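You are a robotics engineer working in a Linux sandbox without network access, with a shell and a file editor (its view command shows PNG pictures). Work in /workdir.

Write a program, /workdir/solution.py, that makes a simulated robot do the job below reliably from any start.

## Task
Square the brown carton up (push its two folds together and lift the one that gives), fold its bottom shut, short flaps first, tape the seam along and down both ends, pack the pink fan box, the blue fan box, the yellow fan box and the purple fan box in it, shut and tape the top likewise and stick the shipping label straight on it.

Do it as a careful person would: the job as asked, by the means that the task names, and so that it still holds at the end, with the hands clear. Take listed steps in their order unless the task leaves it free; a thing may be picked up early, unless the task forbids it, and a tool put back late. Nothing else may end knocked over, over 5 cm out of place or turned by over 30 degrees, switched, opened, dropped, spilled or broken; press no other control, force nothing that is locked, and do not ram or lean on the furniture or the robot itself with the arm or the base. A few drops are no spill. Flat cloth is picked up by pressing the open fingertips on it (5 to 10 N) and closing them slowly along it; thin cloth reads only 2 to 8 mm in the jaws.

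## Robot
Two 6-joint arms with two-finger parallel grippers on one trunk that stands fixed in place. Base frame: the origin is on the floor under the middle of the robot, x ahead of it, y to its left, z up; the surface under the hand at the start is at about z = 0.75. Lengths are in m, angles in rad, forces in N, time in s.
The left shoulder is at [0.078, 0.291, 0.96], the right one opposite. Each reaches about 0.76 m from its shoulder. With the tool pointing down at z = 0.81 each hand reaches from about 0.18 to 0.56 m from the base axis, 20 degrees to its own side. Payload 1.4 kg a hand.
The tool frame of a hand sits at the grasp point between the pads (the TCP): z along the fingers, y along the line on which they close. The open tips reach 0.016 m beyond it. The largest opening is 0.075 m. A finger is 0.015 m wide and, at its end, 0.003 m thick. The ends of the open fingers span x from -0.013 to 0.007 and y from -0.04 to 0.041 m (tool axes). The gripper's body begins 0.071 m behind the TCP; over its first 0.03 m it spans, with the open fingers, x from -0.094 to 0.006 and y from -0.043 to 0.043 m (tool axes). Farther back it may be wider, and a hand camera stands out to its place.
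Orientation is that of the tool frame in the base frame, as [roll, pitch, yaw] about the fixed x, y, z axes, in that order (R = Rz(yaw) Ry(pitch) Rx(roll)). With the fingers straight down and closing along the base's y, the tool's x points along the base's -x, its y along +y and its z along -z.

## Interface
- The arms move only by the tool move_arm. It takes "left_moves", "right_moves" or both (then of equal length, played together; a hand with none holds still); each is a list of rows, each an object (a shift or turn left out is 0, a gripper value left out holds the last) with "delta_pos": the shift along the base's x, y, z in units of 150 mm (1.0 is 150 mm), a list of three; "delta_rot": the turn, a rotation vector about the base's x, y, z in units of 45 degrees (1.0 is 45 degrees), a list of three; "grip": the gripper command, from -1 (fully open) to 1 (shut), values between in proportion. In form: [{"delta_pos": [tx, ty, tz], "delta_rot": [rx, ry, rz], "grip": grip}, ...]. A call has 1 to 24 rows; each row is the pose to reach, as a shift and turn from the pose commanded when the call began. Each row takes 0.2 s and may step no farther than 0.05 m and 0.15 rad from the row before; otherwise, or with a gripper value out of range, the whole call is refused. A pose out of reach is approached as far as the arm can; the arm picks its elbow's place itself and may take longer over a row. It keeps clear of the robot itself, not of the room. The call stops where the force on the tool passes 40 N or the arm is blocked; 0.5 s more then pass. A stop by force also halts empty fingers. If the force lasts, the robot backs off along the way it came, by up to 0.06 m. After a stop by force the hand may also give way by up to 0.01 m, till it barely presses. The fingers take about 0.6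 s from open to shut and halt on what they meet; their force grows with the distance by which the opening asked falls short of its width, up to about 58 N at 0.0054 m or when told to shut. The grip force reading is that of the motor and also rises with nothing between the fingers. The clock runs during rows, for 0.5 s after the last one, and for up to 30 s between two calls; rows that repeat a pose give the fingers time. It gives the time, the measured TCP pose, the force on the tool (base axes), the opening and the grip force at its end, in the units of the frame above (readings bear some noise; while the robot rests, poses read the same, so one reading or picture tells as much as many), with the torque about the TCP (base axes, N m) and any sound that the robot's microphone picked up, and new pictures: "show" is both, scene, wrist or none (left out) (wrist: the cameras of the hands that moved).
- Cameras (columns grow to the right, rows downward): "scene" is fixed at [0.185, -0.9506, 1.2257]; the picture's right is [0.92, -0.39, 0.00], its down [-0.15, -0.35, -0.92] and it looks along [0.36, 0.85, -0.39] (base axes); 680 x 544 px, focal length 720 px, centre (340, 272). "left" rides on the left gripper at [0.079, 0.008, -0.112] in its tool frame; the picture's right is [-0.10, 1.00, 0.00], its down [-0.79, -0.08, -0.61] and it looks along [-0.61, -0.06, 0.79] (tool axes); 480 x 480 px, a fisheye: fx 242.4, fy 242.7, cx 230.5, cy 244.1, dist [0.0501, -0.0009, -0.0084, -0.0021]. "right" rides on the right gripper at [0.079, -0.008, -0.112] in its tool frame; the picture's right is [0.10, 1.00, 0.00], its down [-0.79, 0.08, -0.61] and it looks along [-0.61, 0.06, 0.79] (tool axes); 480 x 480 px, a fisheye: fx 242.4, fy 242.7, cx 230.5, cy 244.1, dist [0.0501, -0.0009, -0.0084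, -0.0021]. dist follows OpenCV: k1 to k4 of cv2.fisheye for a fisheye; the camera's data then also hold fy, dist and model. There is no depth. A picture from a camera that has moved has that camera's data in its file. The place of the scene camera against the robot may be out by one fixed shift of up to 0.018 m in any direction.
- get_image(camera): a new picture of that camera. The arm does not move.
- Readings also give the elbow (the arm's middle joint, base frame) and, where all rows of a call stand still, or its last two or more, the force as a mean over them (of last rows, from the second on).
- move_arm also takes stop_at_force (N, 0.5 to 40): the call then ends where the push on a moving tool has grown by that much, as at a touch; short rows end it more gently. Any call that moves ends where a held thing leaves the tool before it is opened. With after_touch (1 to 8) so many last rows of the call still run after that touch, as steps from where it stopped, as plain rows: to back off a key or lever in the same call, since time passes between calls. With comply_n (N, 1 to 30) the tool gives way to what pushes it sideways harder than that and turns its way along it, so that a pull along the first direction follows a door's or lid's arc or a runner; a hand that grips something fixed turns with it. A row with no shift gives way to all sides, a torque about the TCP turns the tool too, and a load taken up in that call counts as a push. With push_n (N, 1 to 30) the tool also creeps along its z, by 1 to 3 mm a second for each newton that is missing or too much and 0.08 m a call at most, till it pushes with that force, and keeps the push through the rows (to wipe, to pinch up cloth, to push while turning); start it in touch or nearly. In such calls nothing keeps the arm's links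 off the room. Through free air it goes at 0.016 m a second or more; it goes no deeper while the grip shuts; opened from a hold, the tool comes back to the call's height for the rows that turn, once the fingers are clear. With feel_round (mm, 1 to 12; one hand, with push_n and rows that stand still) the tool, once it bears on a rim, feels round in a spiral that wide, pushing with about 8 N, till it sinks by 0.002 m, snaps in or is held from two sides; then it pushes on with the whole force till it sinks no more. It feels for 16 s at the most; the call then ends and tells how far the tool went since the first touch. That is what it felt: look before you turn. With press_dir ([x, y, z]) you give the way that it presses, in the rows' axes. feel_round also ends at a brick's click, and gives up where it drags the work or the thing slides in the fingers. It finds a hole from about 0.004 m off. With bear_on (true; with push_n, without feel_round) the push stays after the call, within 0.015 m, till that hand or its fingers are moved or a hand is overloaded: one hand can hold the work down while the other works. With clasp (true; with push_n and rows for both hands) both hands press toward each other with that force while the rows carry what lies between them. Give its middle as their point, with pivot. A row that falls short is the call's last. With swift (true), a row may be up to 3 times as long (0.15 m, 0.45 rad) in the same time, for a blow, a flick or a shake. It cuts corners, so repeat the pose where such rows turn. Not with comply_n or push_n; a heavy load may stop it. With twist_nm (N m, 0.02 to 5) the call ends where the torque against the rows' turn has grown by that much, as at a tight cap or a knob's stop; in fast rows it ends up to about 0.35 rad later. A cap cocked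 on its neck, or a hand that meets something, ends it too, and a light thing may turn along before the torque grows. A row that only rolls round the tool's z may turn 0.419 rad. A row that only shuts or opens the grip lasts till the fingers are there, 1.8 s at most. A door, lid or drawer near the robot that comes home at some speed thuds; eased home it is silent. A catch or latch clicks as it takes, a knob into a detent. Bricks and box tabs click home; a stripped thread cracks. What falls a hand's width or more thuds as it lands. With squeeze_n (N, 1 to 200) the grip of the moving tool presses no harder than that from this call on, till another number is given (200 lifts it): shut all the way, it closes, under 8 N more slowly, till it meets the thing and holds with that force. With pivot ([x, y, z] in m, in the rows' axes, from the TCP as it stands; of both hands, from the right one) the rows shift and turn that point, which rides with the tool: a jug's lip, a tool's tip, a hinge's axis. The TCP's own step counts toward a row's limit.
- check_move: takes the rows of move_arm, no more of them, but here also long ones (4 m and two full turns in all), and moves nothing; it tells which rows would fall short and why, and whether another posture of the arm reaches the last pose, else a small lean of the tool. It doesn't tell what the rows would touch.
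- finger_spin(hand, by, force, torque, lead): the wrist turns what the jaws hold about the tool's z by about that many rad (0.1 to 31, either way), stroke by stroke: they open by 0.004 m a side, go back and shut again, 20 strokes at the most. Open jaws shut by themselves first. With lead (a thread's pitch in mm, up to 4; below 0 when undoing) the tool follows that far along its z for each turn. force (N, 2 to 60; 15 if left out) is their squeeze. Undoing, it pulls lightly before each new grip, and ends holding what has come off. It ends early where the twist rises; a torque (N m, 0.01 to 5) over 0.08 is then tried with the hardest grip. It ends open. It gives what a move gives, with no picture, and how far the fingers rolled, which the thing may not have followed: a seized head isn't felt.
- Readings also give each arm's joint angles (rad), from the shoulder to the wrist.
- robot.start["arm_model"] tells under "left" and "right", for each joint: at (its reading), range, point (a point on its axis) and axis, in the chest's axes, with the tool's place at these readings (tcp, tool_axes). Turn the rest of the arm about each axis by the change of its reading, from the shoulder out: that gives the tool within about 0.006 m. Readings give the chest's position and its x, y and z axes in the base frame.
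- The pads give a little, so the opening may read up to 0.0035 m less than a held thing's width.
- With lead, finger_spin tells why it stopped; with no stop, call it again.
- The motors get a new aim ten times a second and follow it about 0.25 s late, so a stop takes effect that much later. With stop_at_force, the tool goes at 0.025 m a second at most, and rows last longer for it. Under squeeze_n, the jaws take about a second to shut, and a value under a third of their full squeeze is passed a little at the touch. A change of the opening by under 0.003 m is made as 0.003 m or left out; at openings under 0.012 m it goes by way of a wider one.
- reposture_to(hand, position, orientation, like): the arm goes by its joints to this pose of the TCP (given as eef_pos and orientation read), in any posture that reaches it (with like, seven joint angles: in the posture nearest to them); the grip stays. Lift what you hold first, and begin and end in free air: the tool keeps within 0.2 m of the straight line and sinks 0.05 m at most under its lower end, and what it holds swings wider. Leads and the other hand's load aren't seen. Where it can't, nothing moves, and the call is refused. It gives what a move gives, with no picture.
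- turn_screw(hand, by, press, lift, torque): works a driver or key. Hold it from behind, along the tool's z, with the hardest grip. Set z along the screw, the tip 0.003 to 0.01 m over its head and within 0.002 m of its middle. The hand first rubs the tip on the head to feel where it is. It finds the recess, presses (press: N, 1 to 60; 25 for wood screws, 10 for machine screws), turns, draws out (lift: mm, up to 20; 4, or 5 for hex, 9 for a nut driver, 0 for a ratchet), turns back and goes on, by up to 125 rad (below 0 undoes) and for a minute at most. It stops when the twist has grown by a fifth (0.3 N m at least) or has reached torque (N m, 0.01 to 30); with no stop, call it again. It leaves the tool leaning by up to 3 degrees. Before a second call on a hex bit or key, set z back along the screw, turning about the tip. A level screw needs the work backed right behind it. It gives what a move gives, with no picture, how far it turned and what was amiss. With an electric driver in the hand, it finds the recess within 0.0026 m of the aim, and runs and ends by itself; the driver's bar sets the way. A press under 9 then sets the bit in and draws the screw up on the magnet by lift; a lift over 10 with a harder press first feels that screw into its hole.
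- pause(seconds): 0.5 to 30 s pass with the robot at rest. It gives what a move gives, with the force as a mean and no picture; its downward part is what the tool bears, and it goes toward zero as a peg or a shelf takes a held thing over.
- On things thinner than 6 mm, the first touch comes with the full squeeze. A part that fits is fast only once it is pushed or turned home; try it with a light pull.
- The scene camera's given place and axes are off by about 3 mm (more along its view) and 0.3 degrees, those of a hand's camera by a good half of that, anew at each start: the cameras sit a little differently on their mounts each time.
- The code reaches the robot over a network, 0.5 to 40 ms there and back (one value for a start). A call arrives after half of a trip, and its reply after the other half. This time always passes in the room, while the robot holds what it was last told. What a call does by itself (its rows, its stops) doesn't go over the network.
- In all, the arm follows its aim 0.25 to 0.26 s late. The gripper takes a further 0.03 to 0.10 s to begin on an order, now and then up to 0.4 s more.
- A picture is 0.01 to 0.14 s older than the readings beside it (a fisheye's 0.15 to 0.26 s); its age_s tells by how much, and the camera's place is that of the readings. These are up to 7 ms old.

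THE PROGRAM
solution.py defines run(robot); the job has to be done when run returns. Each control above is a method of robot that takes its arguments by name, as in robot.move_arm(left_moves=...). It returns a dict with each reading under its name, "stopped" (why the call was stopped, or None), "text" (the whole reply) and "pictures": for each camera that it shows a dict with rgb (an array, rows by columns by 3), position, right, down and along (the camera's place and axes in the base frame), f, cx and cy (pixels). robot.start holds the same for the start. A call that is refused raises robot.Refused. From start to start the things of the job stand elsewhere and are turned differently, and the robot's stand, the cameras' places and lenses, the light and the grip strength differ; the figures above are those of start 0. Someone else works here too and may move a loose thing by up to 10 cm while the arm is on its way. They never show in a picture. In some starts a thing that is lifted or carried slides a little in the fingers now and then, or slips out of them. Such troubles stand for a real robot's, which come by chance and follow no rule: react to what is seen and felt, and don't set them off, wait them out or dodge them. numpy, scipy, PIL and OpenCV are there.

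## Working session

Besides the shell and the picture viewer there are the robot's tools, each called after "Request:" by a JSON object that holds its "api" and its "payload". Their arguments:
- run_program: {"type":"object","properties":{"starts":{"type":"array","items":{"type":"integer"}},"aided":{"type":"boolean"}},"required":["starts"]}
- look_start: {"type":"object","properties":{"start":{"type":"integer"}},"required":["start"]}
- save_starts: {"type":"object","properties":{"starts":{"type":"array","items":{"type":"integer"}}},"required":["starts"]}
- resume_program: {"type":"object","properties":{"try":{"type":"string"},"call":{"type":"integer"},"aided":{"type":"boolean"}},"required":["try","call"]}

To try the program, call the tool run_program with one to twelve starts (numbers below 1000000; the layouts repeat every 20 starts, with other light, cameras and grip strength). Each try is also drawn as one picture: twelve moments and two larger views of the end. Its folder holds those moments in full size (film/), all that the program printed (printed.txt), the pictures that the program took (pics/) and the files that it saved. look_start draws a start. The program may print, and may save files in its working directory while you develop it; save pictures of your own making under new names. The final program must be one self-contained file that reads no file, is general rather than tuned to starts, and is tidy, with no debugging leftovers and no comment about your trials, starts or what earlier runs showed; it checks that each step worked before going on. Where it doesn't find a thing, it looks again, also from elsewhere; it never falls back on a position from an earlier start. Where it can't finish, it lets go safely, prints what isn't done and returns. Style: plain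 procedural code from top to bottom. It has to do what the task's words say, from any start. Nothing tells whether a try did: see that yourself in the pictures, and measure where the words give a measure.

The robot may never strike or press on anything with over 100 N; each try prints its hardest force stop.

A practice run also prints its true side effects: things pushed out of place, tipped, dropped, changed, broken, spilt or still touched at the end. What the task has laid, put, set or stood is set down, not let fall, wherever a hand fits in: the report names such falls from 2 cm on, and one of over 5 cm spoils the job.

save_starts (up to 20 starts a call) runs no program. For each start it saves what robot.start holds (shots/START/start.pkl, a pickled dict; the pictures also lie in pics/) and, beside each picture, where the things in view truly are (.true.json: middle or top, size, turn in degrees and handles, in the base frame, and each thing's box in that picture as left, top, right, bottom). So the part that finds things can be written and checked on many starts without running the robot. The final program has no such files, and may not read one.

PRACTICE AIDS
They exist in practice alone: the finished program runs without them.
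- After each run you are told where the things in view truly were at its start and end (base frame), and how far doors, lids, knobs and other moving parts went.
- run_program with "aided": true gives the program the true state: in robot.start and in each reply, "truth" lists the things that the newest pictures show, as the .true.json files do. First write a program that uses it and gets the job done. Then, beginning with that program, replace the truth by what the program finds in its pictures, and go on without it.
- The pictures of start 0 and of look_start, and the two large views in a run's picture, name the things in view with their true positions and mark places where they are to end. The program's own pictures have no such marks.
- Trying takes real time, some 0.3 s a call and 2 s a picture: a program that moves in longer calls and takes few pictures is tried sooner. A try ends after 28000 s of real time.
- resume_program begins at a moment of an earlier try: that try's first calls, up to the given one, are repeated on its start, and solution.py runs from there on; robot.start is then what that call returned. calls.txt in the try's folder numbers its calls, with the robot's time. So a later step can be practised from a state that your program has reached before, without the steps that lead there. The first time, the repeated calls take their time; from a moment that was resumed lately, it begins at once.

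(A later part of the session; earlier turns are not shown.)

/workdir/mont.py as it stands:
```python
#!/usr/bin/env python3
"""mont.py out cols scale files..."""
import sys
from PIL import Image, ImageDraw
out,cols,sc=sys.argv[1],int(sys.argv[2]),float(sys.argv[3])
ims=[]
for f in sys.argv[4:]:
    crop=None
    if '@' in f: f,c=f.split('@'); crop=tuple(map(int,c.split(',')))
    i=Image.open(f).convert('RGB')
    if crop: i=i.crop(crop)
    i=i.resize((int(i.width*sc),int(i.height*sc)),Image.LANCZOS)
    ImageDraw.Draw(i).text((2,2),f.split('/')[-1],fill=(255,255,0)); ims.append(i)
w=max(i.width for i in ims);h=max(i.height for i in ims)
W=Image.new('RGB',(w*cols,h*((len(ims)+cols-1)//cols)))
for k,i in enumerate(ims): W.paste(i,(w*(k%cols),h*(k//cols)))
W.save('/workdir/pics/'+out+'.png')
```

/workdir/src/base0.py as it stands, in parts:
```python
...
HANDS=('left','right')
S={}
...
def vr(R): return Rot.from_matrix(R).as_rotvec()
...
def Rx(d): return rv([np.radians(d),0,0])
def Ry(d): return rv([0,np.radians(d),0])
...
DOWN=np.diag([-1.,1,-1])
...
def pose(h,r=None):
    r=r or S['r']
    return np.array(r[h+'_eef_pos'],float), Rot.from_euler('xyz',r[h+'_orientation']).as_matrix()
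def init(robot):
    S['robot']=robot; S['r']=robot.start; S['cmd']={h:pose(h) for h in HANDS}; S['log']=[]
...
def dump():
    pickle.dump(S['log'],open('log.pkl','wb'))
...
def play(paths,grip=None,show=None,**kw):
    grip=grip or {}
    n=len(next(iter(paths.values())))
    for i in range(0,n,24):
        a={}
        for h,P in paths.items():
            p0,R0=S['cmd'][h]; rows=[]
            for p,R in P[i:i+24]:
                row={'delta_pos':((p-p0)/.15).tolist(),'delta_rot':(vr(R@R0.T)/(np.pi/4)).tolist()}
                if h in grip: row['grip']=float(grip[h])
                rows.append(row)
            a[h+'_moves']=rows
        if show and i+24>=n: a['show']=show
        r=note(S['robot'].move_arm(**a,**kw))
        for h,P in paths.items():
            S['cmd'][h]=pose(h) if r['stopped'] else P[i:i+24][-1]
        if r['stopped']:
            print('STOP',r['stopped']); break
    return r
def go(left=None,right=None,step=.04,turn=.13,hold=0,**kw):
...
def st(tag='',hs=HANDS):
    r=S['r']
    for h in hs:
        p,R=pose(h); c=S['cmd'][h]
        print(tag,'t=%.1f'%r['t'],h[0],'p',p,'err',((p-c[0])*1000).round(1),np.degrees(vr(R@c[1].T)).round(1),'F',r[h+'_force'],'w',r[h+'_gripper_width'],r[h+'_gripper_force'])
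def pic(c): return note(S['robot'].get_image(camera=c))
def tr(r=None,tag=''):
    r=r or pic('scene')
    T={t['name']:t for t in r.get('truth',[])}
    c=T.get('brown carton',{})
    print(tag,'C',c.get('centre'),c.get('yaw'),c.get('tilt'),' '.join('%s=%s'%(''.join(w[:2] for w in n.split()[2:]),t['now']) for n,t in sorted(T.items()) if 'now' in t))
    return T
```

View /workdir/pics/z.png

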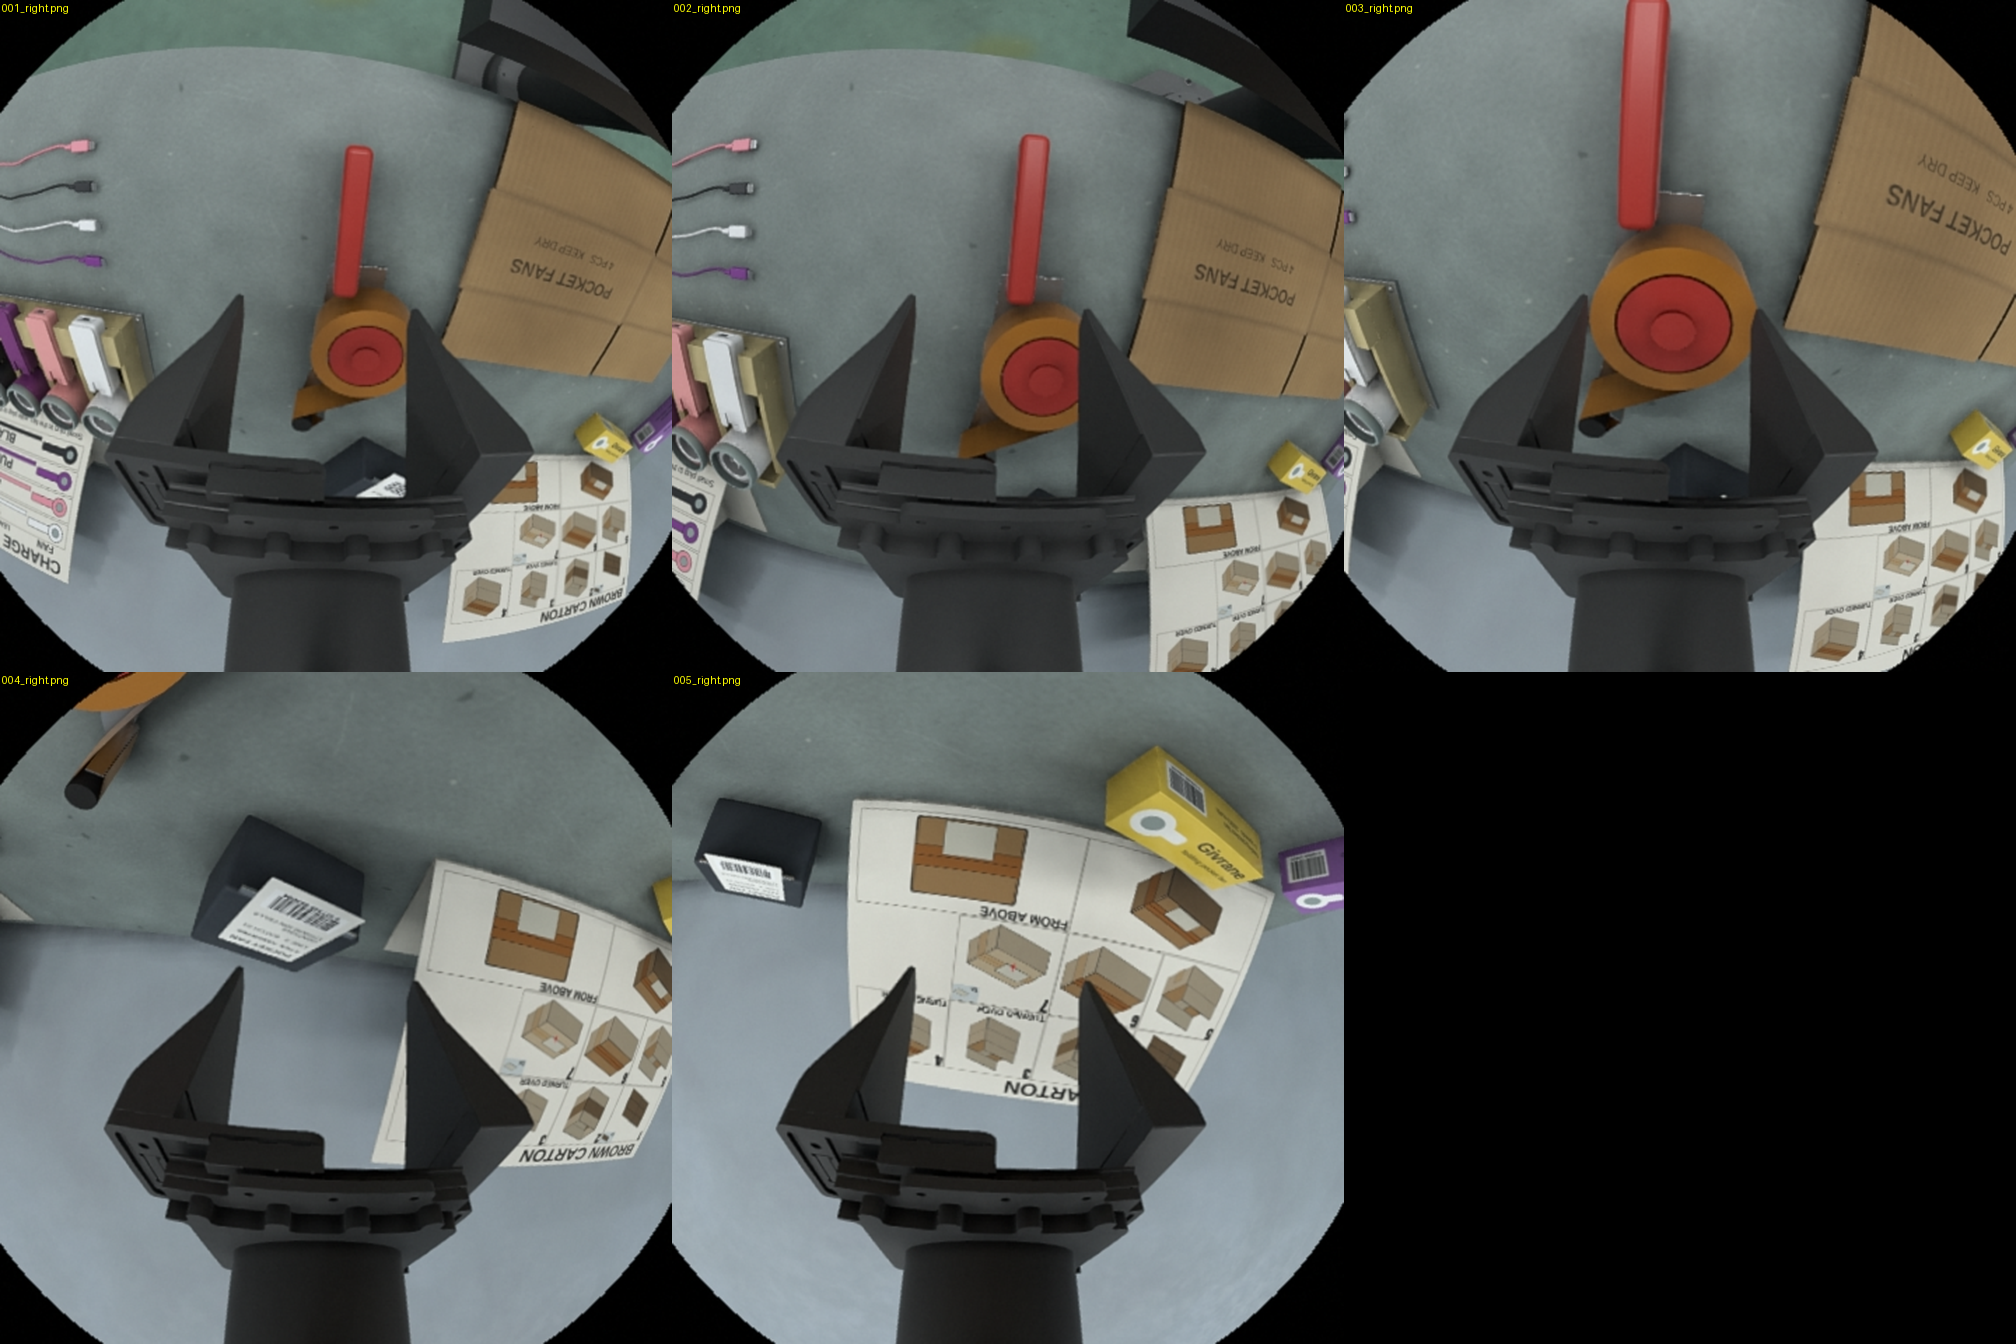

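```bash
cd /workdir; cat > src/kin.py <<'EOF'
# ---- arm kinematics: yaw, three parallel pitch joints, wrist swing, roll ----
SHOULDER = {'left': np.array([0.06, 0.3, 0.96]), 'right': np.array([0.06, -0.3, 0.96])}
UPPER, FORE, WRIST, HAND = 0.264, 0.2523, 0.0739, np.array([0.0442, 0.0, 0.1665])
FORE_BEND = 0.2402
LOW = np.array([-2.5, -1.53589, 0.03491, -1.53589, -1.53589, -2.05949])
HIGH = np.array([2.5, 2.05949, 3.05433, 1.53589, 1.53589, 2.05949])


def joints_for(hand, p, R):
    """Joint angles for a tool pose, and how far (m) the wrist lies beyond the stretched arm."""
    w = np.asarray(p) - R @ HAND - SHOULDER[hand]
    yaw = np.arctan2(w[1], w[0])
    c, s = np.cos(yaw), np.sin(yaw)
    L = np.array([[c, s, 0], [-s, c, 0], [0, 0, 1]]) @ R
    swing = np.arcsin(np.clip(L[1, 2], -1, 1))
    dip = np.arctan2(-L[2, 2], L[0, 2])
    roll = np.arctan2(L[1, 0], L[1, 1])
    r = np.hypot(w[0], w[1]) - 0.02 - WRIST * np.cos(dip)
    z = w[2] + WRIST * np.sin(dip)
    d = np.hypot(r, z)
    a = np.arccos(np.clip((UPPER ** 2 + d * d - FORE ** 2) / (2 * UPPER * d), -1, 1))
    b = np.arccos(np.clip((UPPER ** 2 + FORE ** 2 - d * d) / (2 * UPPER * FORE), -1, 1))
    lift = np.pi / 2 - np.arctan2(z, r) - a
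    elbow = np.pi - b + FORE_BEND
    return np.array([yaw, lift, elbow, dip + np.pi / 2 - lift - elbow, swing, roll]), d - UPPER - FORE


def margin(hand, p, R):
    """Room (rad) left to the nearest joint limit; below zero the pose is out of reach."""
    q, over = joints_for(hand, p, R)
    return min((q - LOW).min(), (HIGH - q).min(), -over * 10)
EOF
cat > t_kin.py <<'EOF'
exec(open('src/base0.py').read()); exec(open('src/kin.py').read())
L=pickle.load(open('runs/002_start0/log.pkl','rb'))+[pickle.load(open(f'shots/{s}/start.pkl','rb')) for s in (0,2,11)]
for r in L:
    if 'left_eef_pos' not in r: continue
    for h in HANDS:
        q,o=joints_for(h,*pose(h,r)); print(h,q,np.array(r[h+'_joint angles'])[[0,1,3,4,5,6]]-[0,0,0,0,np.pi/2,0])
EOF
python3 t_kin.py
```

```text
left [0.1736 0.0596 1.6814 1.3968 0.0101 0.1721] [-0.175   0.059   1.682   1.396   0.0092 -0.173 ]
right [-0.5646  0.3853  1.4828  1.2691 -0.0203 -0.5581] [-0.565   0.386   1.484   1.269   0.0192 -0.559 ]
left [0.1746 0.0602 1.6808 1.3968 0.0101 0.173 ] [-0.175   0.059   1.682   1.396   0.0102 -0.175 ]
right [-0.4708  0.7694  1.0646  1.5262 -0.1092 -0.4583] [-0.471   0.77    1.063   1.527   0.1102 -0.457 ]
left [0.175  0.0603 1.6807 1.3968 0.0101 0.1734] [-0.176   0.059   1.682   1.396   0.0102 -0.175 ]
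right [-0.3653  0.6381  1.4283  1.0704 -0.0042 -0.3637] [-0.365   0.637   1.429   1.07    0.0032 -0.365 ]
left [0.175  0.0603 1.6807 1.3968 0.0101 0.1734] [-0.176   0.059   1.682   1.396   0.0102 -0.175 ]
right [-0.0684  0.4867  1.58    0.373   0.0438 -0.0525] [-0.068   0.487   1.581   0.372  -0.0438 -0.051 ]
left [0.1753 0.0604 1.6802 1.3972 0.0101 0.1737] [-0.176   0.059   1.682   1.396   0.0102 -0.175 ]
right [ 0.5     0.4159  1.7605  0.1466 -0.3725  0.3295] [0.501  0.417  1.761  0.145  0.3732 0.33  ]
left [0.1752 0.0607 1.6798 1.3973 0.0101 0.1737] [-0.176   0.059   1.681   1.396   0.0102 -0.175 ]
right [ 0.0059 -0.0376  1.8937  1.1025 -0.0057  0.0113] [ 0.005  -0.038   1.897   1.101   0.0052  0.01  ]
left [-0.4789  0.1704  1.6837  1.2848  0.0055 -0.4793] [0.48   0.169  1.686  1.283  0.0052 0.48  ]
right [0.4986 0.2032 1.6451 1.2862 0.0047 0.5002] [ 0.499   0.204   1.646   1.286  -0.0048  0.501 ]
left [0.6446 0.0773 1.7969 1.258  0.0125 0.643 ] [-0.646   0.077   1.798   1.258   0.0122 -0.644 ]
right [0.6007 0.3794 1.4194 1.3419 0.0049 0.5991] [ 0.6     0.38    1.419   1.342  -0.0048  0.599 ]
left [-0.1582  0.0796  1.5359  1.5272  0.0065 -0.1526] [0.159  0.079  1.536  1.527  0.0072 0.154 ]
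right [ 0.7992  0.3536  1.4453  1.3155 -0.0027  0.7974] [0.799  0.353  1.445  1.316  0.0022 0.798 ]
```

```bash
cd /workdir; cat > src/cam0.py <<'EOF'
def cam_axes(c): return np.column_stack([c['right'],c['down'],c['along']])
def proj(c,P):
    Q=(np.asarray(P,float)-c['position'])@cam_axes(c)
    if c.get('model')=='fisheye':
        r=np.hypot(Q[...,0],Q[...,1])+1e-12; t=np.arctan2(r,Q[...,2]); k=c['dist']; t2=t*t
        s=t*(1+t2*(k[0]+t2*(k[1]+t2*(k[2]+t2*k[3]))))/r
    else: s=1/np.maximum(Q[...,2],1e-6)
    return np.stack([c['cx']+c['f']*s*Q[...,0],c['cy']+c.get('fy',c['f'])*s*Q[...,1]],-1)
def ray(c,uv):
    uv=np.asarray(uv,float); x=(uv[...,0]-c['cx'])/c['f']; y=(uv[...,1]-c['cy'])/c.get('fy',c['f'])
    if c.get('model')=='fisheye':
        d=np.hypot(x,y)+1e-12; t=d.copy(); k=c['dist']
        for _ in range(8): t2=t*t; t=d/(1+t2*(k[0]+t2*(k[1]+t2*(k[2]+t2*k[3]))))
        Q=np.stack([np.sin(t)*x/d,np.sin(t)*y/d,np.cos(t)],-1)
    else:
        Q=np.stack([x,y,np.ones_like(x)],-1); Q/=np.linalg.norm(Q,axis=-1,keepdims=True)
    return Q@cam_axes(c).T
def onz(c,uv,z):
    d=ray(c,uv); return c['position']+d*((z-c['position'][2])/d[...,2])[...,None]
def rect(c,o,ex,ey,w,h,res):
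    u,v=np.meshgrid(np.arange(w),np.arange(h)); P=np.asarray(o)+u[...,None]*res*np.asarray(ex)+v[...,None]*res*np.asarray(ey)
    m=proj(c,P).astype(np.float32); return cv2.remap(c['rgb'],m[...,0],m[...,1],cv2.INTER_CUBIC)
def save(n,im): cv2.imwrite('/workdir/pics/'+n+'.png',im[...,::-1])
EOF
cat > t1.py <<'EOF'
for f in ('base0','kin','cam0'): exec(open(f'src/{f}.py').read())
L=pickle.load(open('runs/002_start0/log.pkl','rb'))
c=L[6]['pictures']['scene']
a=rect(c,[.24,-.37,.805],[1,0,0],[0,-1,0],1440,640,.00025)
b=rect(c,[.24,-.37,.753],[1,0,0],[0,-1,0],1440,640,.00025)
for im in (a,b):
    for x in range(0,1440,80):
        for y in range(0,640,80): cv2.circle(im,(x,y),2,(0,255,255),-1)
save('z',np.vstack([a,b]))
EOF
python3 t1.py
```

```text
(no output)
```

View /workdir/pics/z.png

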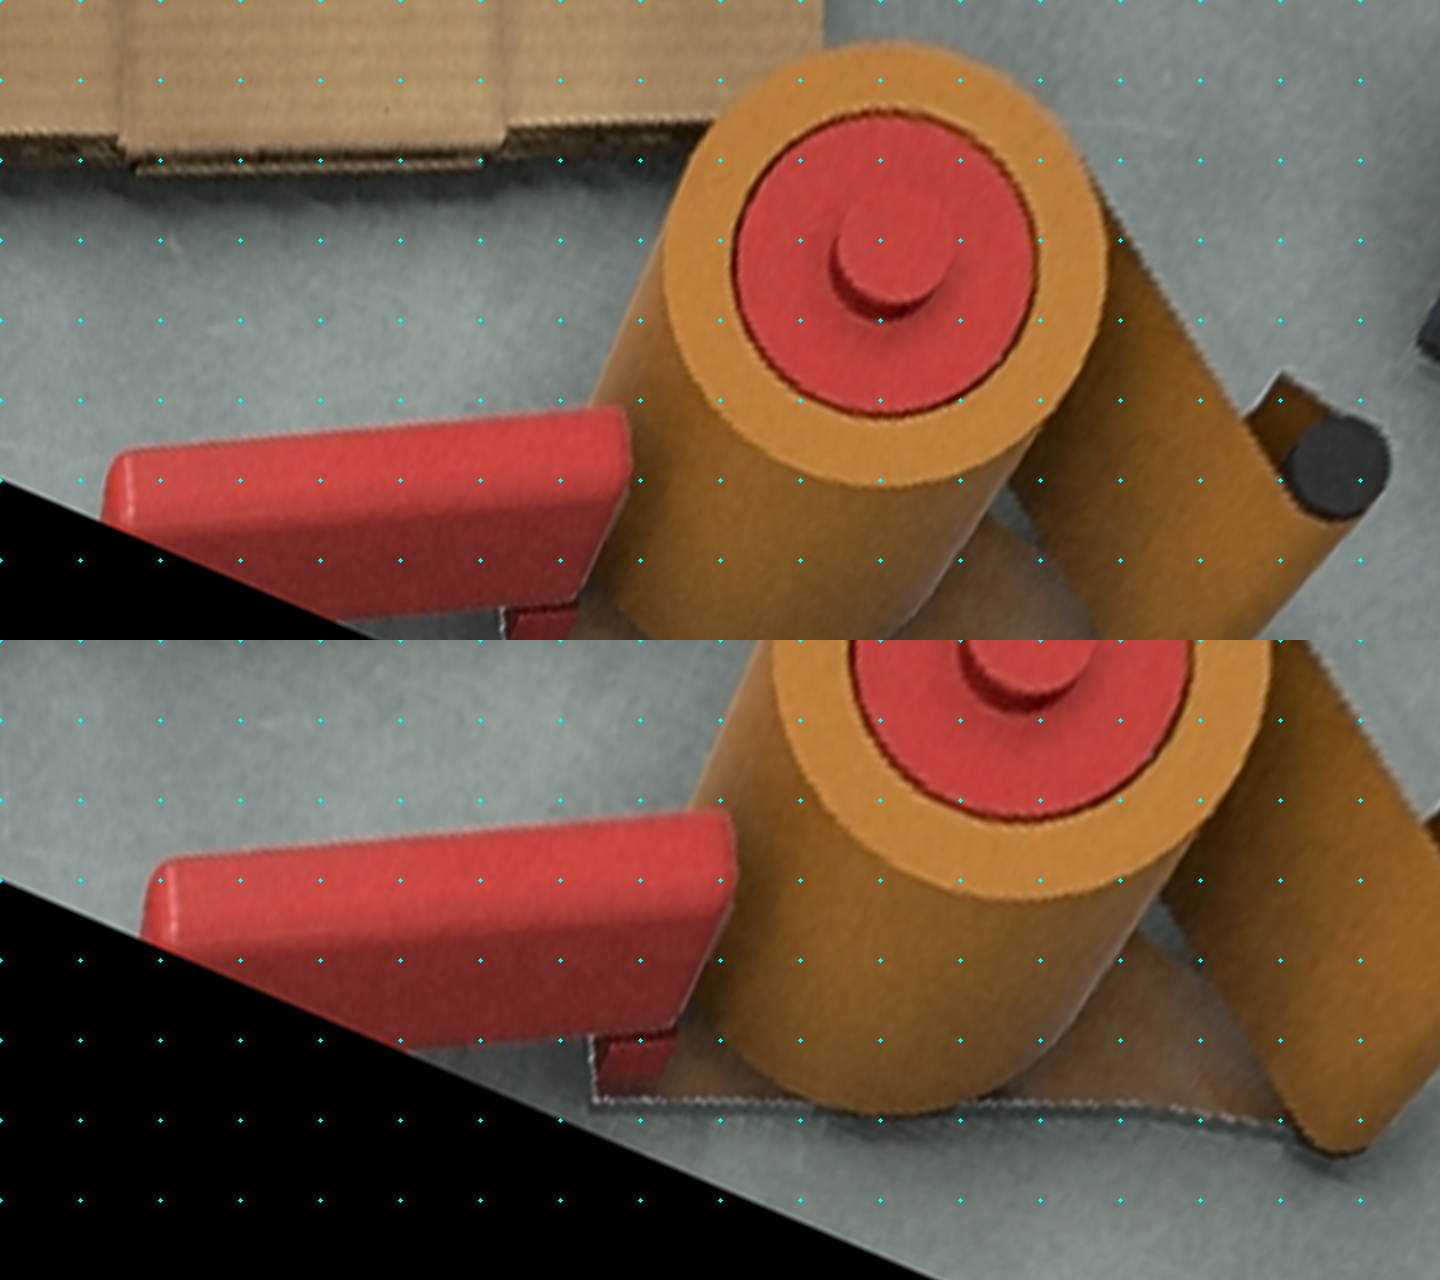

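```bash
cd /workdir; cat > mk.sh <<'EOF'
#!/bin/bash
cd /workdir; cat src/base0.py src/kin.py src/cam0.py "$@" > solution.py
EOF
chmod +x mk.sh
python3 - <<'EOF'
s=open('/workdir/src/base0.py').read()
s=s.replace("""    n=len(next(iter(paths.values())))
""","""    n=len(next(iter(paths.values())))
    for h,P in paths.items():
        m=[margin(h,*x) for x in P]
        if min(m)<0.01: print('REACH',h,int(np.argmin(m)),len(m),joints_for(h,*P[int(np.argmin(m))]))
""")
s+='''
def tip(p,R): return (np.asarray(p,float)-R@[-.001,0,.016],R)
'''
open('/workdir/src/base0.py','w').write(s)
EOF
cat > exp/e2.py <<'EOF'
def run(robot):
    init(robot)
    RL=Rx(-40)@DOWN; RR=Rx(35)@DOWN
    xl,yl,xr,yr=.430,.133,.423,-.277
    go(left=tip([xl,yl+.015,.80],RL),right=tip([xr,yr-.02,.80],RR),grip={'left':1,'right':1}); st()
    for z in (.765,.755,.75,.745,.74):
        go(left=tip([xl,yl+.015,z],RL),right=tip([xr,yr-.02,z],RR),step=.01); st(z)
        print([ (pose(h)[0]+pose(h)[1]@[0,0,.016]) for h in HANDS])
    pic('left'); pic('right'); tr()
    dump()
EOF
./mk.sh exp/e2.py
```

```text
(no output)
```

Request:
{"api": "run_program", "payload": {"starts": [4], "aided": true}}

```text
start 4: the program ran to its end; ended at 7 s after 9 calls; force stops 0; side effects: ec gun is still touched; ec box blue is still touched; picture: runs/003_start4/film.png
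truly, at the start (base frame, m): brown carton middle [0.428, 0.013, 0.752], turned -91.0 degrees; pink fan box middle [0.398, 0.213, 0.77], turned 1.0 degrees; brown carton inside top [0.384, 0.014, 0.838], turned -91.0 degrees; blue fan box middle [0.551, 0.199, 0.77], turned 1.0 degrees; yellow fan box middle [0.678, 0.098, 0.77], turned -98.0 degrees; purple fan box middle [0.611, 0.278, 0.77], turned 176.0 degrees; shipping label middle [0.774, -0.289, 0.825], turned -117.0 degrees; brown carton back bottom flap middle [0.332, -0.155, 0.762], turned to 0.0 degrees (shut 90.0, open 0.0); brown carton right bottom flap middle [0.335, -0.19, 0.755], turned to -0.0 degrees (shut 90.0, open 0.0); brown carton back wall middle [0.426, -0.157, 0.762], turned to 178.0 degrees (shut 90.0, open 0.0); brown carton right wall middle [0.425, -0.192, 0.755], turned to 2.0 degrees (shut 90.0, open 0.0); brown carton front bottom flap middle [0.334, 0.015, 0.752], turned to 0.0 degrees (shut 90.0, open 0.0); brown carton left bottom flap middle [0.339, 0.05, 0.759], turned to 0.0 degrees (shut 90.0, open 0.0); brown carton left wall middle [0.429, 0.048, 0.759], turned to 2.0 degrees (shut 90.0, open 0.0); brown carton back top flap middle [0.52, -0.158, 0.762], turned to 0.0 degrees (shut 90.0, open 0.0); brown carton right top flap middle [0.515, -0.193, 0.755], turned to -0.0 degrees (shut 90.0, open 0.0)
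truly, at the end (base frame, m): brown carton middle [0.428, 0.013, 0.752], turned -91.0 degrees; pink fan box middle [0.398, 0.213, 0.77], turned 1.0 degrees; brown carton inside top [0.384, 0.014, 0.838], turned -91.0 degrees; blue fan box middle [0.551, 0.199, 0.77], turned 2.0 degrees; yellow fan box middle [0.678, 0.098, 0.77], turned -98.0 degrees; purple fan box middle [0.611, 0.278, 0.77], turned 176.0 degrees; shipping label middle [0.774, -0.289, 0.825], turned -117.0 degrees; brown carton left wall middle [0.429, 0.048, 0.759], turned to 2.0 degrees (shut 90.0, open 0.0); brown carton right wall middle [0.425, -0.192, 0.755], turned to 2.0 degrees (shut 90.0, open 0.0); red tape gun middle [0.504, -0.365, 0.779], turned 15.0 degrees; brown carton left top flap middle [0.519, 0.047, 0.759], turned to 0.0 degrees (shut 90.0, open 0.0); brown carton left bottom flap middle [0.339, 0.05, 0.759], turned to 0.0 degrees (shut 90.0, open 0.0); brown carton right bottom flap middle [0.335, -0.19, 0.755], turned to -0.0 degrees (shut 90.0, open 0.0); brown carton right top flap middle [0.515, -0.193, 0.755], turned to -0.0 degrees (shut 90.0, open 0.0); brown carton back wall middle [0.426, -0.157, 0.762], turned to 178.0 degrees (shut 90.0, open 0.0); brown carton back bottom flap middle [0.332, -0.155, 0.762], turned to 0.0 degrees (shut 90.0, open 0.0)
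truly, parts that move: brown carton back bottom flap turns from 90 (shut) to 0 (open) degrees: 0 at the start, 0 to 0 on the way, 0 at the end; brown carton right bottom flap turns from 90 (shut) to 0 (open) degrees: -0 at the start, -0 to -0 on the way, -0 at the end; brown carton back wall turns from 90 (shut) to 0 (open) degrees: 178 at the start, 178 to 178 on the way, 178 at the end; brown carton right wall turns from 90 (shut) to 0 (open) degrees: 2 at the start, 2 to 2 on the way, 2 at the end; brown carton front bottom flap turns from 90 (shut) to 0 (open) degrees: 0 at the start, 0 to 0 on the way, 0 at the end; brown carton left bottom flap turns from 90 (shut) to 0 (open) degrees: 0 at the start, 0 to 0 on the way, 0 at the end; brown carton left wall turns from 90 (shut) to 0 (open) degrees: 2 at the start, 2 to 2 on the way, 2 at the end; brown carton back top flap turns from 90 (shut) to 0 (open) degrees: 0 at the start, 0 to 0 on the way, 0 at the end
 t=2.8 l p [0.4283 0.1596 0.814 ] err [-0.7  1.3  1.7] [ 0.3 -0.3  0.2] F [-3.2, 0.1, 0.2] w 0.0 37.1
 t=2.8 r p [ 0.4208 -0.3067  0.8142] err [-1.2 -0.5  1.1] [-0.2 -0.2 -0.1] F [-3.2, 1.1, 0.5] w 0.0 37.5
0.765 t=4.1 l p [0.4303 0.1588 0.7799] err [1.3 0.5 2.6] [ 0.3 -0.3  0.2] F [-0.2, -0.5, 0.4] w 0.0 36.5
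0.765 t=4.1 r p [ 0.4223 -0.3069  0.7822] err [ 0.3 -0.7  4.1] [-0.2 -0.3 -0.1] F [-1.0, -1.5, 1.5] w 0.0 37.6
[array([0.4304, 0.1486, 0.7676]), array([ 0.4224, -0.2978,  0.7691])]
0.755 t=5.0 l p [0.4318 0.1579 0.7767] err [ 2.8 -0.4  9.4] [-0.3 -0.6  0.2] F [-0.4, 0.5, 3.1] w 0.0 37.3
0.755 t=5.0 r p [ 0.4231 -0.3067  0.7815] err [ 1.1 -0.5 13.4] [-0.2 -0.5 -0. ] F [-3.6, -0.4, 6.5] w 0.0 37.0
[array([0.432 , 0.1475, 0.7645]), array([ 0.4232, -0.2976,  0.7684])]
0.75 t=5.7 l p [0.4318 0.156  0.7748] err [ 2.8 -2.3 12.5] [-1.  -0.6  0.3] F [-2.3, 0.7, 4.0] w 0.0 37.2
0.75 t=5.7 r p [ 0.4234 -0.3064  0.7814] err [ 1.4 -0.2 18.3] [ 0.1 -0.6 -0.1] F [-3.2, 0.1, 6.9] w 0.0 37.3
[array([0.432 , 0.1455, 0.7627]), array([ 0.4235, -0.2972,  0.7683])]
0.745 t=6.5 l p [0.4319 0.1552 0.7742] err [ 2.9 -3.1 16.9] [-1.3 -0.4  0.5] F [-0.9, 0.2, 6.6] w 0.0 36.9
0.745 t=6.5 r p [ 0.4244 -0.3056  0.7813] err [ 2.4  0.6 23.2] [ 0.6 -0.8 -0.2] F [-3.3, 0.0, 9.4] w 0.0 37.4
[array([0.4321, 0.1446, 0.7622]), array([ 0.4246, -0.2963,  0.7683])]
0.74 t=7.2 l p [0.4323 0.1545 0.7736] err [ 3.3 -3.8 21.3] [-1.7 -0.3  0.5] F [-3.5, 1.1, 8.8] w 0.0 36.8
0.74 t=7.2 r p [ 0.4248 -0.3049  0.7813] err [ 2.8  1.3 28.2] [ 1.1 -0.8 -0.3] F [-4.1, -0.7, 10.5] w 0.0 36.8
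[array([0.4325, 0.1439, 0.7617]), array([ 0.425 , -0.2955,  0.7684])]
 C [0.428, 0.013, 0.752] -91.0 0 babofl=0.0 bawa=178.0 lebofl=0.0 letofl=0.0 lewa=2.0 ribofl=-0.0 ritofl=-0.0 riwa=2.0
```

```bash
cd /workdir; python3 -c "
from PIL import Image
print(Image.open('runs/003_start4/film.png').size, Image.open('runs/003_start4/film/00_0s.png').size)"; ls runs/003_start4/pics; ./mont.py z 3 1 runs/003_start4/pics/00[7-9]*.png
```

```text
(1280, 1000) (640, 400)
000_left.json
000_left.png
000_right.json
000_right.png
000_scene.json
000_scene.png
008_left.json
008_left.png
009_right.json
009_right.png
010_scene.json
010_scene.png
```

View /workdir/runs/003_start4/film.png

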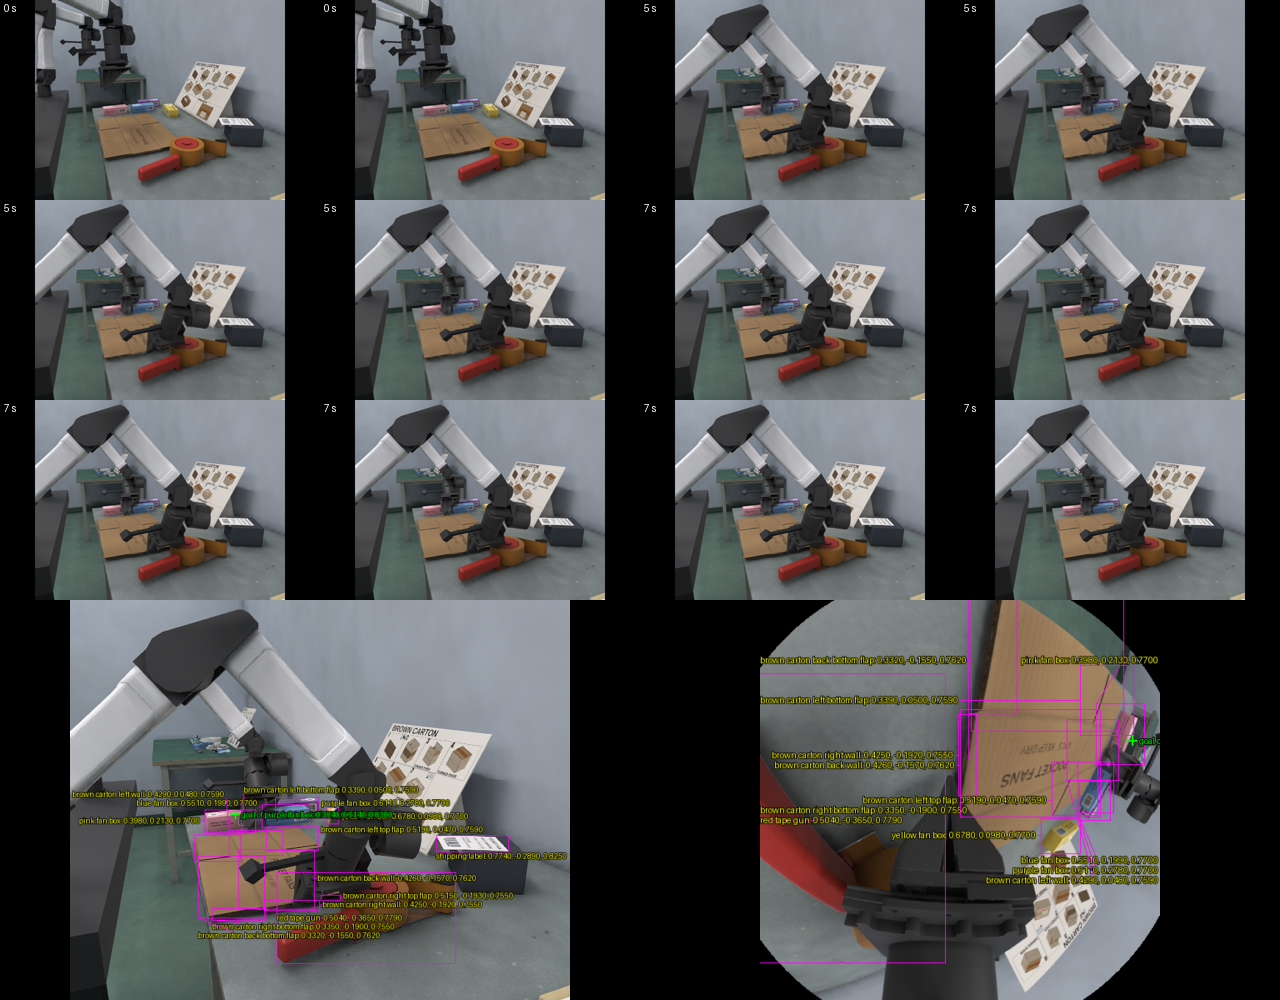

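```bash
cd /workdir; cat > exp/e2.py <<'EOF'
def tips(): return [ (pose(h)[0]+pose(h)[1]@[0,0,.016]) for h in HANDS]
def run(robot):
    init(robot)
    RL=Rx(-15)@Ry(-15)@DOWN; RR=Rx(15)@Ry(-15)@DOWN
    xl,yl,xr,yr=.430,.133,.423,-.277
    go(left=tip([xl,yl+.012,.80],RL),right=tip([xr,yr-.015,.80],RR),grip={'left':.95,'right':.95}); st()
    for z in (.755,.745):
        go(left=tip([xl,yl+.012,z],RL),right=tip([xr,yr-.015,z],RR),step=.01); st(z)
        print(tips())
    go(left=tip([xl,yl+.005,.745],RL),right=tip([xr,yr-.015,.752],RR),step=.01)
    go(right=tip([xr,yr+.025,.752],RR),step=.01); st('push'); print(tips()); tr()
    hy=yr+.17+.015
    for a in (10,25,45,70,90):
        A=np.radians(a)
        go(right=tip([xr,hy-.165*np.cos(A),.75+.165*np.sin(A)-.005],Rx(15+a*.3)@Ry(-15)@DOWN),step=.01); st(a); tr()
    go(right=tip([xr,hy-.1,.9],Rx(40)@Ry(-15)@DOWN),step=.01); st(a); tr()
    dump()
EOF
./mk.sh exp/e2.py
```

```text
(no output)
```

Request:
{"api": "run_program", "payload": {"starts": [4], "aided": true}}

```text
start 4: the program ran to its end; ended at 18 s after 18 calls; force stops 0; side effects: ec carton right is still touched; ec carton left is still touched; ec box pink is still touched; picture: runs/004_start4/film.png
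truly, at the start (base frame, m): brown carton middle [0.428, 0.013, 0.752], turned -91.0 degrees; pink fan box middle [0.398, 0.213, 0.77], turned 1.0 degrees; brown carton inside top [0.384, 0.014, 0.838], turned -91.0 degrees; blue fan box middle [0.551, 0.199, 0.77], turned 1.0 degrees; yellow fan box middle [0.678, 0.098, 0.77], turned -98.0 degrees; purple fan box middle [0.611, 0.278, 0.77], turned 176.0 degrees; shipping label middle [0.774, -0.289, 0.825], turned -117.0 degrees; brown carton back bottom flap middle [0.332, -0.155, 0.762], turned to 0.0 degrees (shut 90.0, open 0.0); brown carton right bottom flap middle [0.335, -0.19, 0.755], turned to -0.0 degrees (shut 90.0, open 0.0); brown carton back wall middle [0.426, -0.157, 0.762], turned to 178.0 degrees (shut 90.0, open 0.0); brown carton right wall middle [0.425, -0.192, 0.755], turned to 2.0 degrees (shut 90.0, open 0.0); brown carton front bottom flap middle [0.334, 0.015, 0.752], turned to 0.0 degrees (shut 90.0, open 0.0); brown carton left bottom flap middle [0.339, 0.05, 0.759], turned to 0.0 degrees (shut 90.0, open 0.0); brown carton left wall middle [0.429, 0.048, 0.759], turned to 2.0 degrees (shut 90.0, open 0.0); brown carton back top flap middle [0.52, -0.158, 0.762], turned to 0.0 degrees (shut 90.0, open 0.0); brown carton right top flap middle [0.515, -0.193, 0.755], turned to -0.0 degrees (shut 90.0, open 0.0)
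truly, at the end (base frame, m): brown carton middle [0.433, 0.052, 0.794], turned -89.0 degrees; pink fan box middle [0.398, 0.215, 0.77], turned 2.0 degrees; brown carton inside top [0.388, 0.081, 0.875], turned -89.0 degrees; blue fan box middle [0.546, 0.22, 0.77], turned 9.0 degrees; yellow fan box middle [0.678, 0.098, 0.77], turned -98.0 degrees; purple fan box middle [0.611, 0.279, 0.77], turned 176.0 degrees; shipping label middle [0.774, -0.289, 0.825], turned -117.0 degrees; brown carton left wall middle [0.432, 0.087, 0.788], turned to 2.0 degrees (shut 90.0, open 0.0); brown carton right wall middle [0.438, -0.139, 0.869], turned to 2.0 degrees (shut 90.0, open 0.0); brown carton left bottom flap middle [0.342, 0.084, 0.788], turned to 0.0 degrees (shut 90.0, open 0.0); brown carton right bottom flap middle [0.348, -0.142, 0.869], turned to -0.0 degrees (shut 90.0, open 0.0); brown carton left top flap middle [0.522, 0.089, 0.788], turned to 0.2 degrees (shut 90.0, open 0.0); brown carton back wall middle [0.437, -0.104, 0.863], turned to 178.0 degrees (shut 90.0, open 0.0); brown carton right top flap middle [0.528, -0.137, 0.869], turned to -0.0 degrees (shut 90.0, open 0.0); brown carton front bottom flap middle [0.339, 0.049, 0.794], turned to 0.0 degrees (shut 90.0, open 0.0); brown carton front top flap middle [0.527, 0.054, 0.794], turned to 0.0 degrees (shut 90.0, open 0.0)
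truly, parts that move: brown carton back bottom flap turns from 90 (shut) to 0 (open) degrees: 0 at the start, 0 to 0 on the way, 0 at the end; brown carton right bottom flap turns from 90 (shut) to 0 (open) degrees: -0 at the start, -0 to -0 on the way, -0 at the end; brown carton back wall turns from 90 (shut) to 0 (open) degrees: 178 at the start, 178 to 178 on the way, 178 at the end; brown carton right wall turns from 90 (shut) to 0 (open) degrees: 2 at the start, 2 to 2 on the way, 2 at the end; brown carton front bottom flap turns from 90 (shut) to 0 (open) degrees: 0 at the start, 0 to 0 on the way, 0 at the end; brown carton left bottom flap turns from 90 (shut) to 0 (open) degrees: 0 at the start, 0 to 0 on the way, 0 at the end; brown carton left wall turns from 90 (shut) to 0 (open) degrees: 2 at the start, 2 to 2.1 on the way, 2 at the end; brown carton back top flap turns from 90 (shut) to 0 (open) degrees: 0 at the start, 0 to 0 on the way, 0 at the end
5,  0.7533])]
push t=7.4 l p [0.4261 0.1472 0.7702] err [ 1.2  5.3 10.5] [ 0.  -0.1  0.4] F [-2.3, 3.6, 8.8] w 0.0018 0.0
push t=7.4 r p [ 0.4205 -0.2675  0.7684] err [  2.6 -11.6   1.7] [-2.5 -0.1 -0.5] F [0.7, -2.9, 1.0] w 0.0018 0.1
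[array([0.4303, 0.1432, 0.7553]), array([ 0.4247, -0.2642,  0.7533])]
 C [0.429, 0.027, 0.752] -91.0 0 babofl=0.0 bawa=178.0 lebofl=0.0 letofl=0.0 lewa=2.0 ribofl=-0.0 ritofl=-0.0 riwa=2.0
10 t=8.6 l p [0.426  0.1472 0.7702] err [ 1.1  5.3 10.5] [ 0.1 -0.1  0.4] F [-2.1, 3.0, 7.2] w 0.0021 0.1
10 t=8.6 r p [ 0.4155 -0.268   0.7815] err [-2.4 -8.8 -6.6] [-2.7  0.8 -0.7] F [0.6, -1.2, -0.7] w 0.0021 0.0
 C [0.427, 0.027, 0.755] -92.0 2 babofl=0.0 bawa=178.0 lebofl=0.0 letofl=0.0 lewa=2.0 ribofl=-0.0 ritofl=-0.0 riwa=2.0
25 t=10.1 l p [0.426  0.1474 0.7702] err [ 1.1  5.5 10.5] [ 0.1 -0.1  0.4] F [-2.5, 2.1, 6.7] w 0.0016 0.1
25 t=10.1 r p [ 0.4175 -0.2647  0.8205] err [ -0.4 -17.3  -8.3] [-4.5  0.3 -0.7] F [-1.6, -2.4, -0.8] w 0.0021 0.0
 C [0.428, 0.028, 0.767] -91.0 7 bawa=178.0 frbofl=0.0 lebofl=0.0 letofl=0.0 lewa=2.0 ribofl=-0.0 ritofl=-0.0 riwa=2.0
45 t=11.8 l p [0.4259 0.1477 0.7701] err [ 1.   5.8 10.4] [ 0.3 -0.1  0.5] F [-2.2, 4.0, 8.3] w 0.0007 0.0
45 t=11.8 r p [ 0.4246 -0.2539  0.8655] err [  6.7 -38.   -9.5] [-8.2 -1.3 -2.7] F [1.1, -9.1, 1.1] w 0.0016 0.2
 C [0.43, 0.031, 0.78] -90.0 14 babofl=0.0 bawa=178.0 frbofl=0.0 lebofl=0.0 letofl=0.0 lewa=2.0 ribofl=-0.0 ritofl=-0.0 riwa=2.0
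70 t=13.8 l p [0.4262 0.1516 0.7698] err [ 1.3  9.7 10.1] [ 1.2 -0.   0.8] F [-2.4, 5.4, 12.1] w 0.0 0.2
70 t=13.8 r p [ 0.4529 -0.2316  0.9084] err [ 35.  -74.2  -3.9] [-14.8  -7.2  -8. ] F [3.0, -17.6, 6.0] w 0.0007 0.1
 C [0.439, 0.04, 0.792] -85.0 20 babofl=0.0 bawa=178.0 frbofl=0.0 lebofl=0.0 letofl=0.0 lewa=2.0 ribofl=-0.0 ritofl=-0.0 riwa=2.0
90 t=15.5 l p [0.426  0.1633 0.7695] err [ 1.1 21.4  9.8] [3.8 0.2 2. ] F [-3.0, 7.4, 14.3] w 0.0 0.0
90 t=15.5 r p [ 0.5056 -0.1915  0.947 ] err [ 87.7 -89.3  25.7] [-14.7 -18.6 -15.2] F [5.2, -20.5, 9.5] w 0.0009 0.2
 C [0.457, 0.06, 0.805] -76.0 26 babofl=0.0 bawa=178.0 frbofl=0.0 lebofl=0.0 letofl=0.2 lewa=2.1 ribofl=-0.0 ritofl=-0.0 riwa=2.0
90 t=18.3 l p [0.4259 0.163  0.7698] err [ 1.  21.1 10.1] [3.7 0.2 2. ] F [-0.2, 7.1, 8.4] w 0.0016 0.0
90 t=18.3 r p [ 0.4335 -0.2264  0.9103] err [ 15.6 -24.6  -1.3] [-5.3 -3.9 -2.5] F [-1.7, -5.7, 1.6] w 0.0018 0.0
 C [0.433, 0.052, 0.794] -89.0 21 bawa=178.0 frbofl=0.0 frtofl=0.0 lebofl=0.0 letofl=0.2 lewa=2.0 ribofl=-0.0 ritofl=-0.0 riwa=2.0
```

```bash
cd /workdir; cat >> src/kin.py <<'EOF'


def tool_at(hand, q):
    """Tool pose for joint angles, and the Jacobian (rows: shift, turn)."""
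    yaw, lift, elbow, pitch, swing, roll = q
    out, side, up = np.array([np.cos(yaw), np.sin(yaw), 0]), np.array([-np.sin(yaw), np.cos(yaw), 0]), np.array([0, 0, 1.])
    a2, a3 = lift + elbow - FORE_BEND, lift + elbow + pitch
    p1 = SHOULDER[hand] + 0.02 * out
    p2 = p1 + UPPER * (np.sin(lift) * out + np.cos(lift) * up)
    p3 = p2 + FORE * (np.sin(a2) * out + np.cos(a2) * up)
    ahead = np.sin(a3) * out + np.cos(a3) * up
    w = p3 + WRIST * ahead
    x0 = np.cross(side, ahead)
    z = np.cos(swing) * ahead + np.sin(swing) * side
    y0 = np.cross(z, x0)
    R = np.column_stack([np.cos(roll) * x0 + np.sin(roll) * y0, np.cos(roll) * y0 - np.sin(roll) * x0, z])
    p = w + R @ HAND
    axes = [(up, SHOULDER[hand]), (side, p1), (side, p2), (side, p3), (-x0, w), (z, w)]
    return p, R, np.array([np.r_[np.cross(a, p - o), a] for a, o in axes]).T
EOF
python3 - <<'EOF'
s=open('/workdir/src/base0.py').read()
s=s.replace("""        if r['stopped']:
            print('STOP'""","""        r['cmd']=dict(S['cmd'])
        if r['stopped']:
            print('STOP'""")
open('/workdir/src/base0.py','w').write(s)
EOF
cat > t1.py <<'EOF'
for f in ('base0','kin','cam0'): exec(open(f'src/{f}.py').read())
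L=[r for r in pickle.load(open('runs/004_start4/log.pkl','rb')) if 'left_eef_pos' in r]
p,R=pose('right',L[-2]); q=joints_for('right',p,R)[0]; a=tool_at('right',q); print(a[0]-p,vr(a[1]@R.T))
xr,yr=.423,-.277; hy=yr+.185
for a,r in zip((10,25,45,70,90),L[-6:-1]):
    A=np.radians(a); c=tip([xr,hy-.165*np.cos(A),.75+.165*np.sin(A)-.005],Rx(15+a*.3)@Ry(-15)@DOWN)
    qc=joints_for('right',*c)[0]; q=joints_for('right',*pose('right',r))[0]; J=tool_at('right',q)[2]
    tau=J.T@np.r_[r['right_force'],r['right_moment']]
    print(q-qc,tau,tau/(q-qc))
L=[r for r in pickle.load(open('runs/003_start4/log.pkl','rb')) if 'left_eef_pos' in r]
r=L[-1]; c=tip([xr,yr-.02,.74],Rx(35)@DOWN)
qc=joints_for('right',*c)[0]; q=joints_for('right',*pose('right',r))[0]; J=tool_at('right',q)[2]
tau=J.T@np.r_[r['right_force'],r['right_moment']]
print(q-qc,tau,tau/(q-qc))
EOF
python3 t1.py; head -12 runs/004_start4/printed.txt
```

```text
[ 0.  0. -0.] [ 0. -0.  0.]
[-0.0033  0.011   0.003  -0.0013 -0.0478 -0.0029] [-0.4358  0.1175 -0.1223 -0.1437 -0.2531 -0.0757] [132.7304  10.6565 -41.013  112.8073   5.2931  26.2101]
[-0.0133  0.0095  0.002  -0.0018 -0.0751 -0.0232] [-0.7815  0.4398  0.7042  0.3262 -0.4923 -0.1632] [  58.9667   46.5038  351.7443 -185.877     6.5551    7.0462]
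[-0.0429 -0.0027  0.0021 -0.008  -0.138  -0.0411] [-3.3286 -0.5184 -0.7792 -0.3698 -1.4919 -0.436 ] [  77.6316  193.2833 -373.056    46.1154   10.8132   10.6166]
[-0.0927 -0.0262 -0.0198 -0.0305 -0.2621 -0.0745] [-7.1102 -2.2667 -2.5068 -0.8621 -2.6401 -0.6602] [ 76.7303  86.6577 126.6283  28.2561  10.0745   8.8581]
[-0.1263 -0.051  -0.0497 -0.148  -0.3289 -0.0724] [-9.759  -4.087  -4.259  -1.7372 -3.1165 -0.6585] [77.2936 80.1322 85.613  11.7401  9.4752  9.0958]
[-0.0032 -0.0621 -0.0075  0.0615  0.0216 -0.0016] [-0.4555 -3.6567 -0.8904  0.7733  0.3526 -0.0421] [140.225   58.8672 118.5874  12.5758  16.3038  25.8698]
 t=2.8 l p [0.4236 0.1497 0.8163] err [-1.3  0.8  1.6] [ 0.1 -0.   0.2] F [-2.9, 0.9, -0.1] w 0.0023 0.0
 t=2.8 r p [ 0.4156 -0.2956  0.8161] err [-2.3  0.3  1.4] [ 0.   0.3 -0. ] F [-2.1, 0.3, 0.3] w 0.0023 0.1
0.755 t=4.3 l p [0.4264 0.1492 0.7722] err [1.5 0.3 2.5] [-0.  -0.3  0.3] F [-0.5, 0.4, 0.8] w 0.0023 0.1
0.755 t=4.3 r p [ 0.4183 -0.2961  0.772 ] err [ 0.4 -0.2  2.3] [-0.1 -0.  -0. ] F [0.7, -0.1, 1.0] w 0.0023 0.0
[array([0.4306, 0.1452, 0.7573]), array([ 0.4224, -0.2921,  0.7571])]
0.745 t=5.2 l p [0.4262 0.1483 0.7702] err [ 1.3 -0.6 10.5] [-0.1 -0.3  0.1] F [-2.1, 0.9, 6.1] w 0.0023 0.0
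0.745 t=5.2 r p [ 0.4186 -0.2965  0.7682] err [ 0.7 -0.6  8.5] [-0.  -0.1 -0. ] F [-1.6, 0.0, 5.3] w 0.0023 0.0
[array([0.4304, 0.1443, 0.7553]), array([ 0.4228, -0.2925,  0.7533])]
push t=7.4 l p [0.4261 0.1472 0.7702] err [ 1.2  5.3 10.5] [ 0.  -0.1  0.4] F [-2.3, 3.6, 8.8] w 0.0018 0.0
push t=7.4 r p [ 0.4205 -0.2675  0.7684] err [  2.6 -11.6   1.7] [-2.5 -0.1 -0.5] F [0.7, -2.9, 1.0] w 0.0018 0.1
[array([0.4303, 0.1432, 0.7553]), array([ 0.4247, -0.2642,  0.7533])]
 C [0.429, 0.027, 0.752] -91.0 0 babofl=0.0 bawa=178.0 lebofl=0.0 letofl=0.0 lewa=2.0 ribofl=-0.0 ritofl=-0.0 riwa=2.0
```

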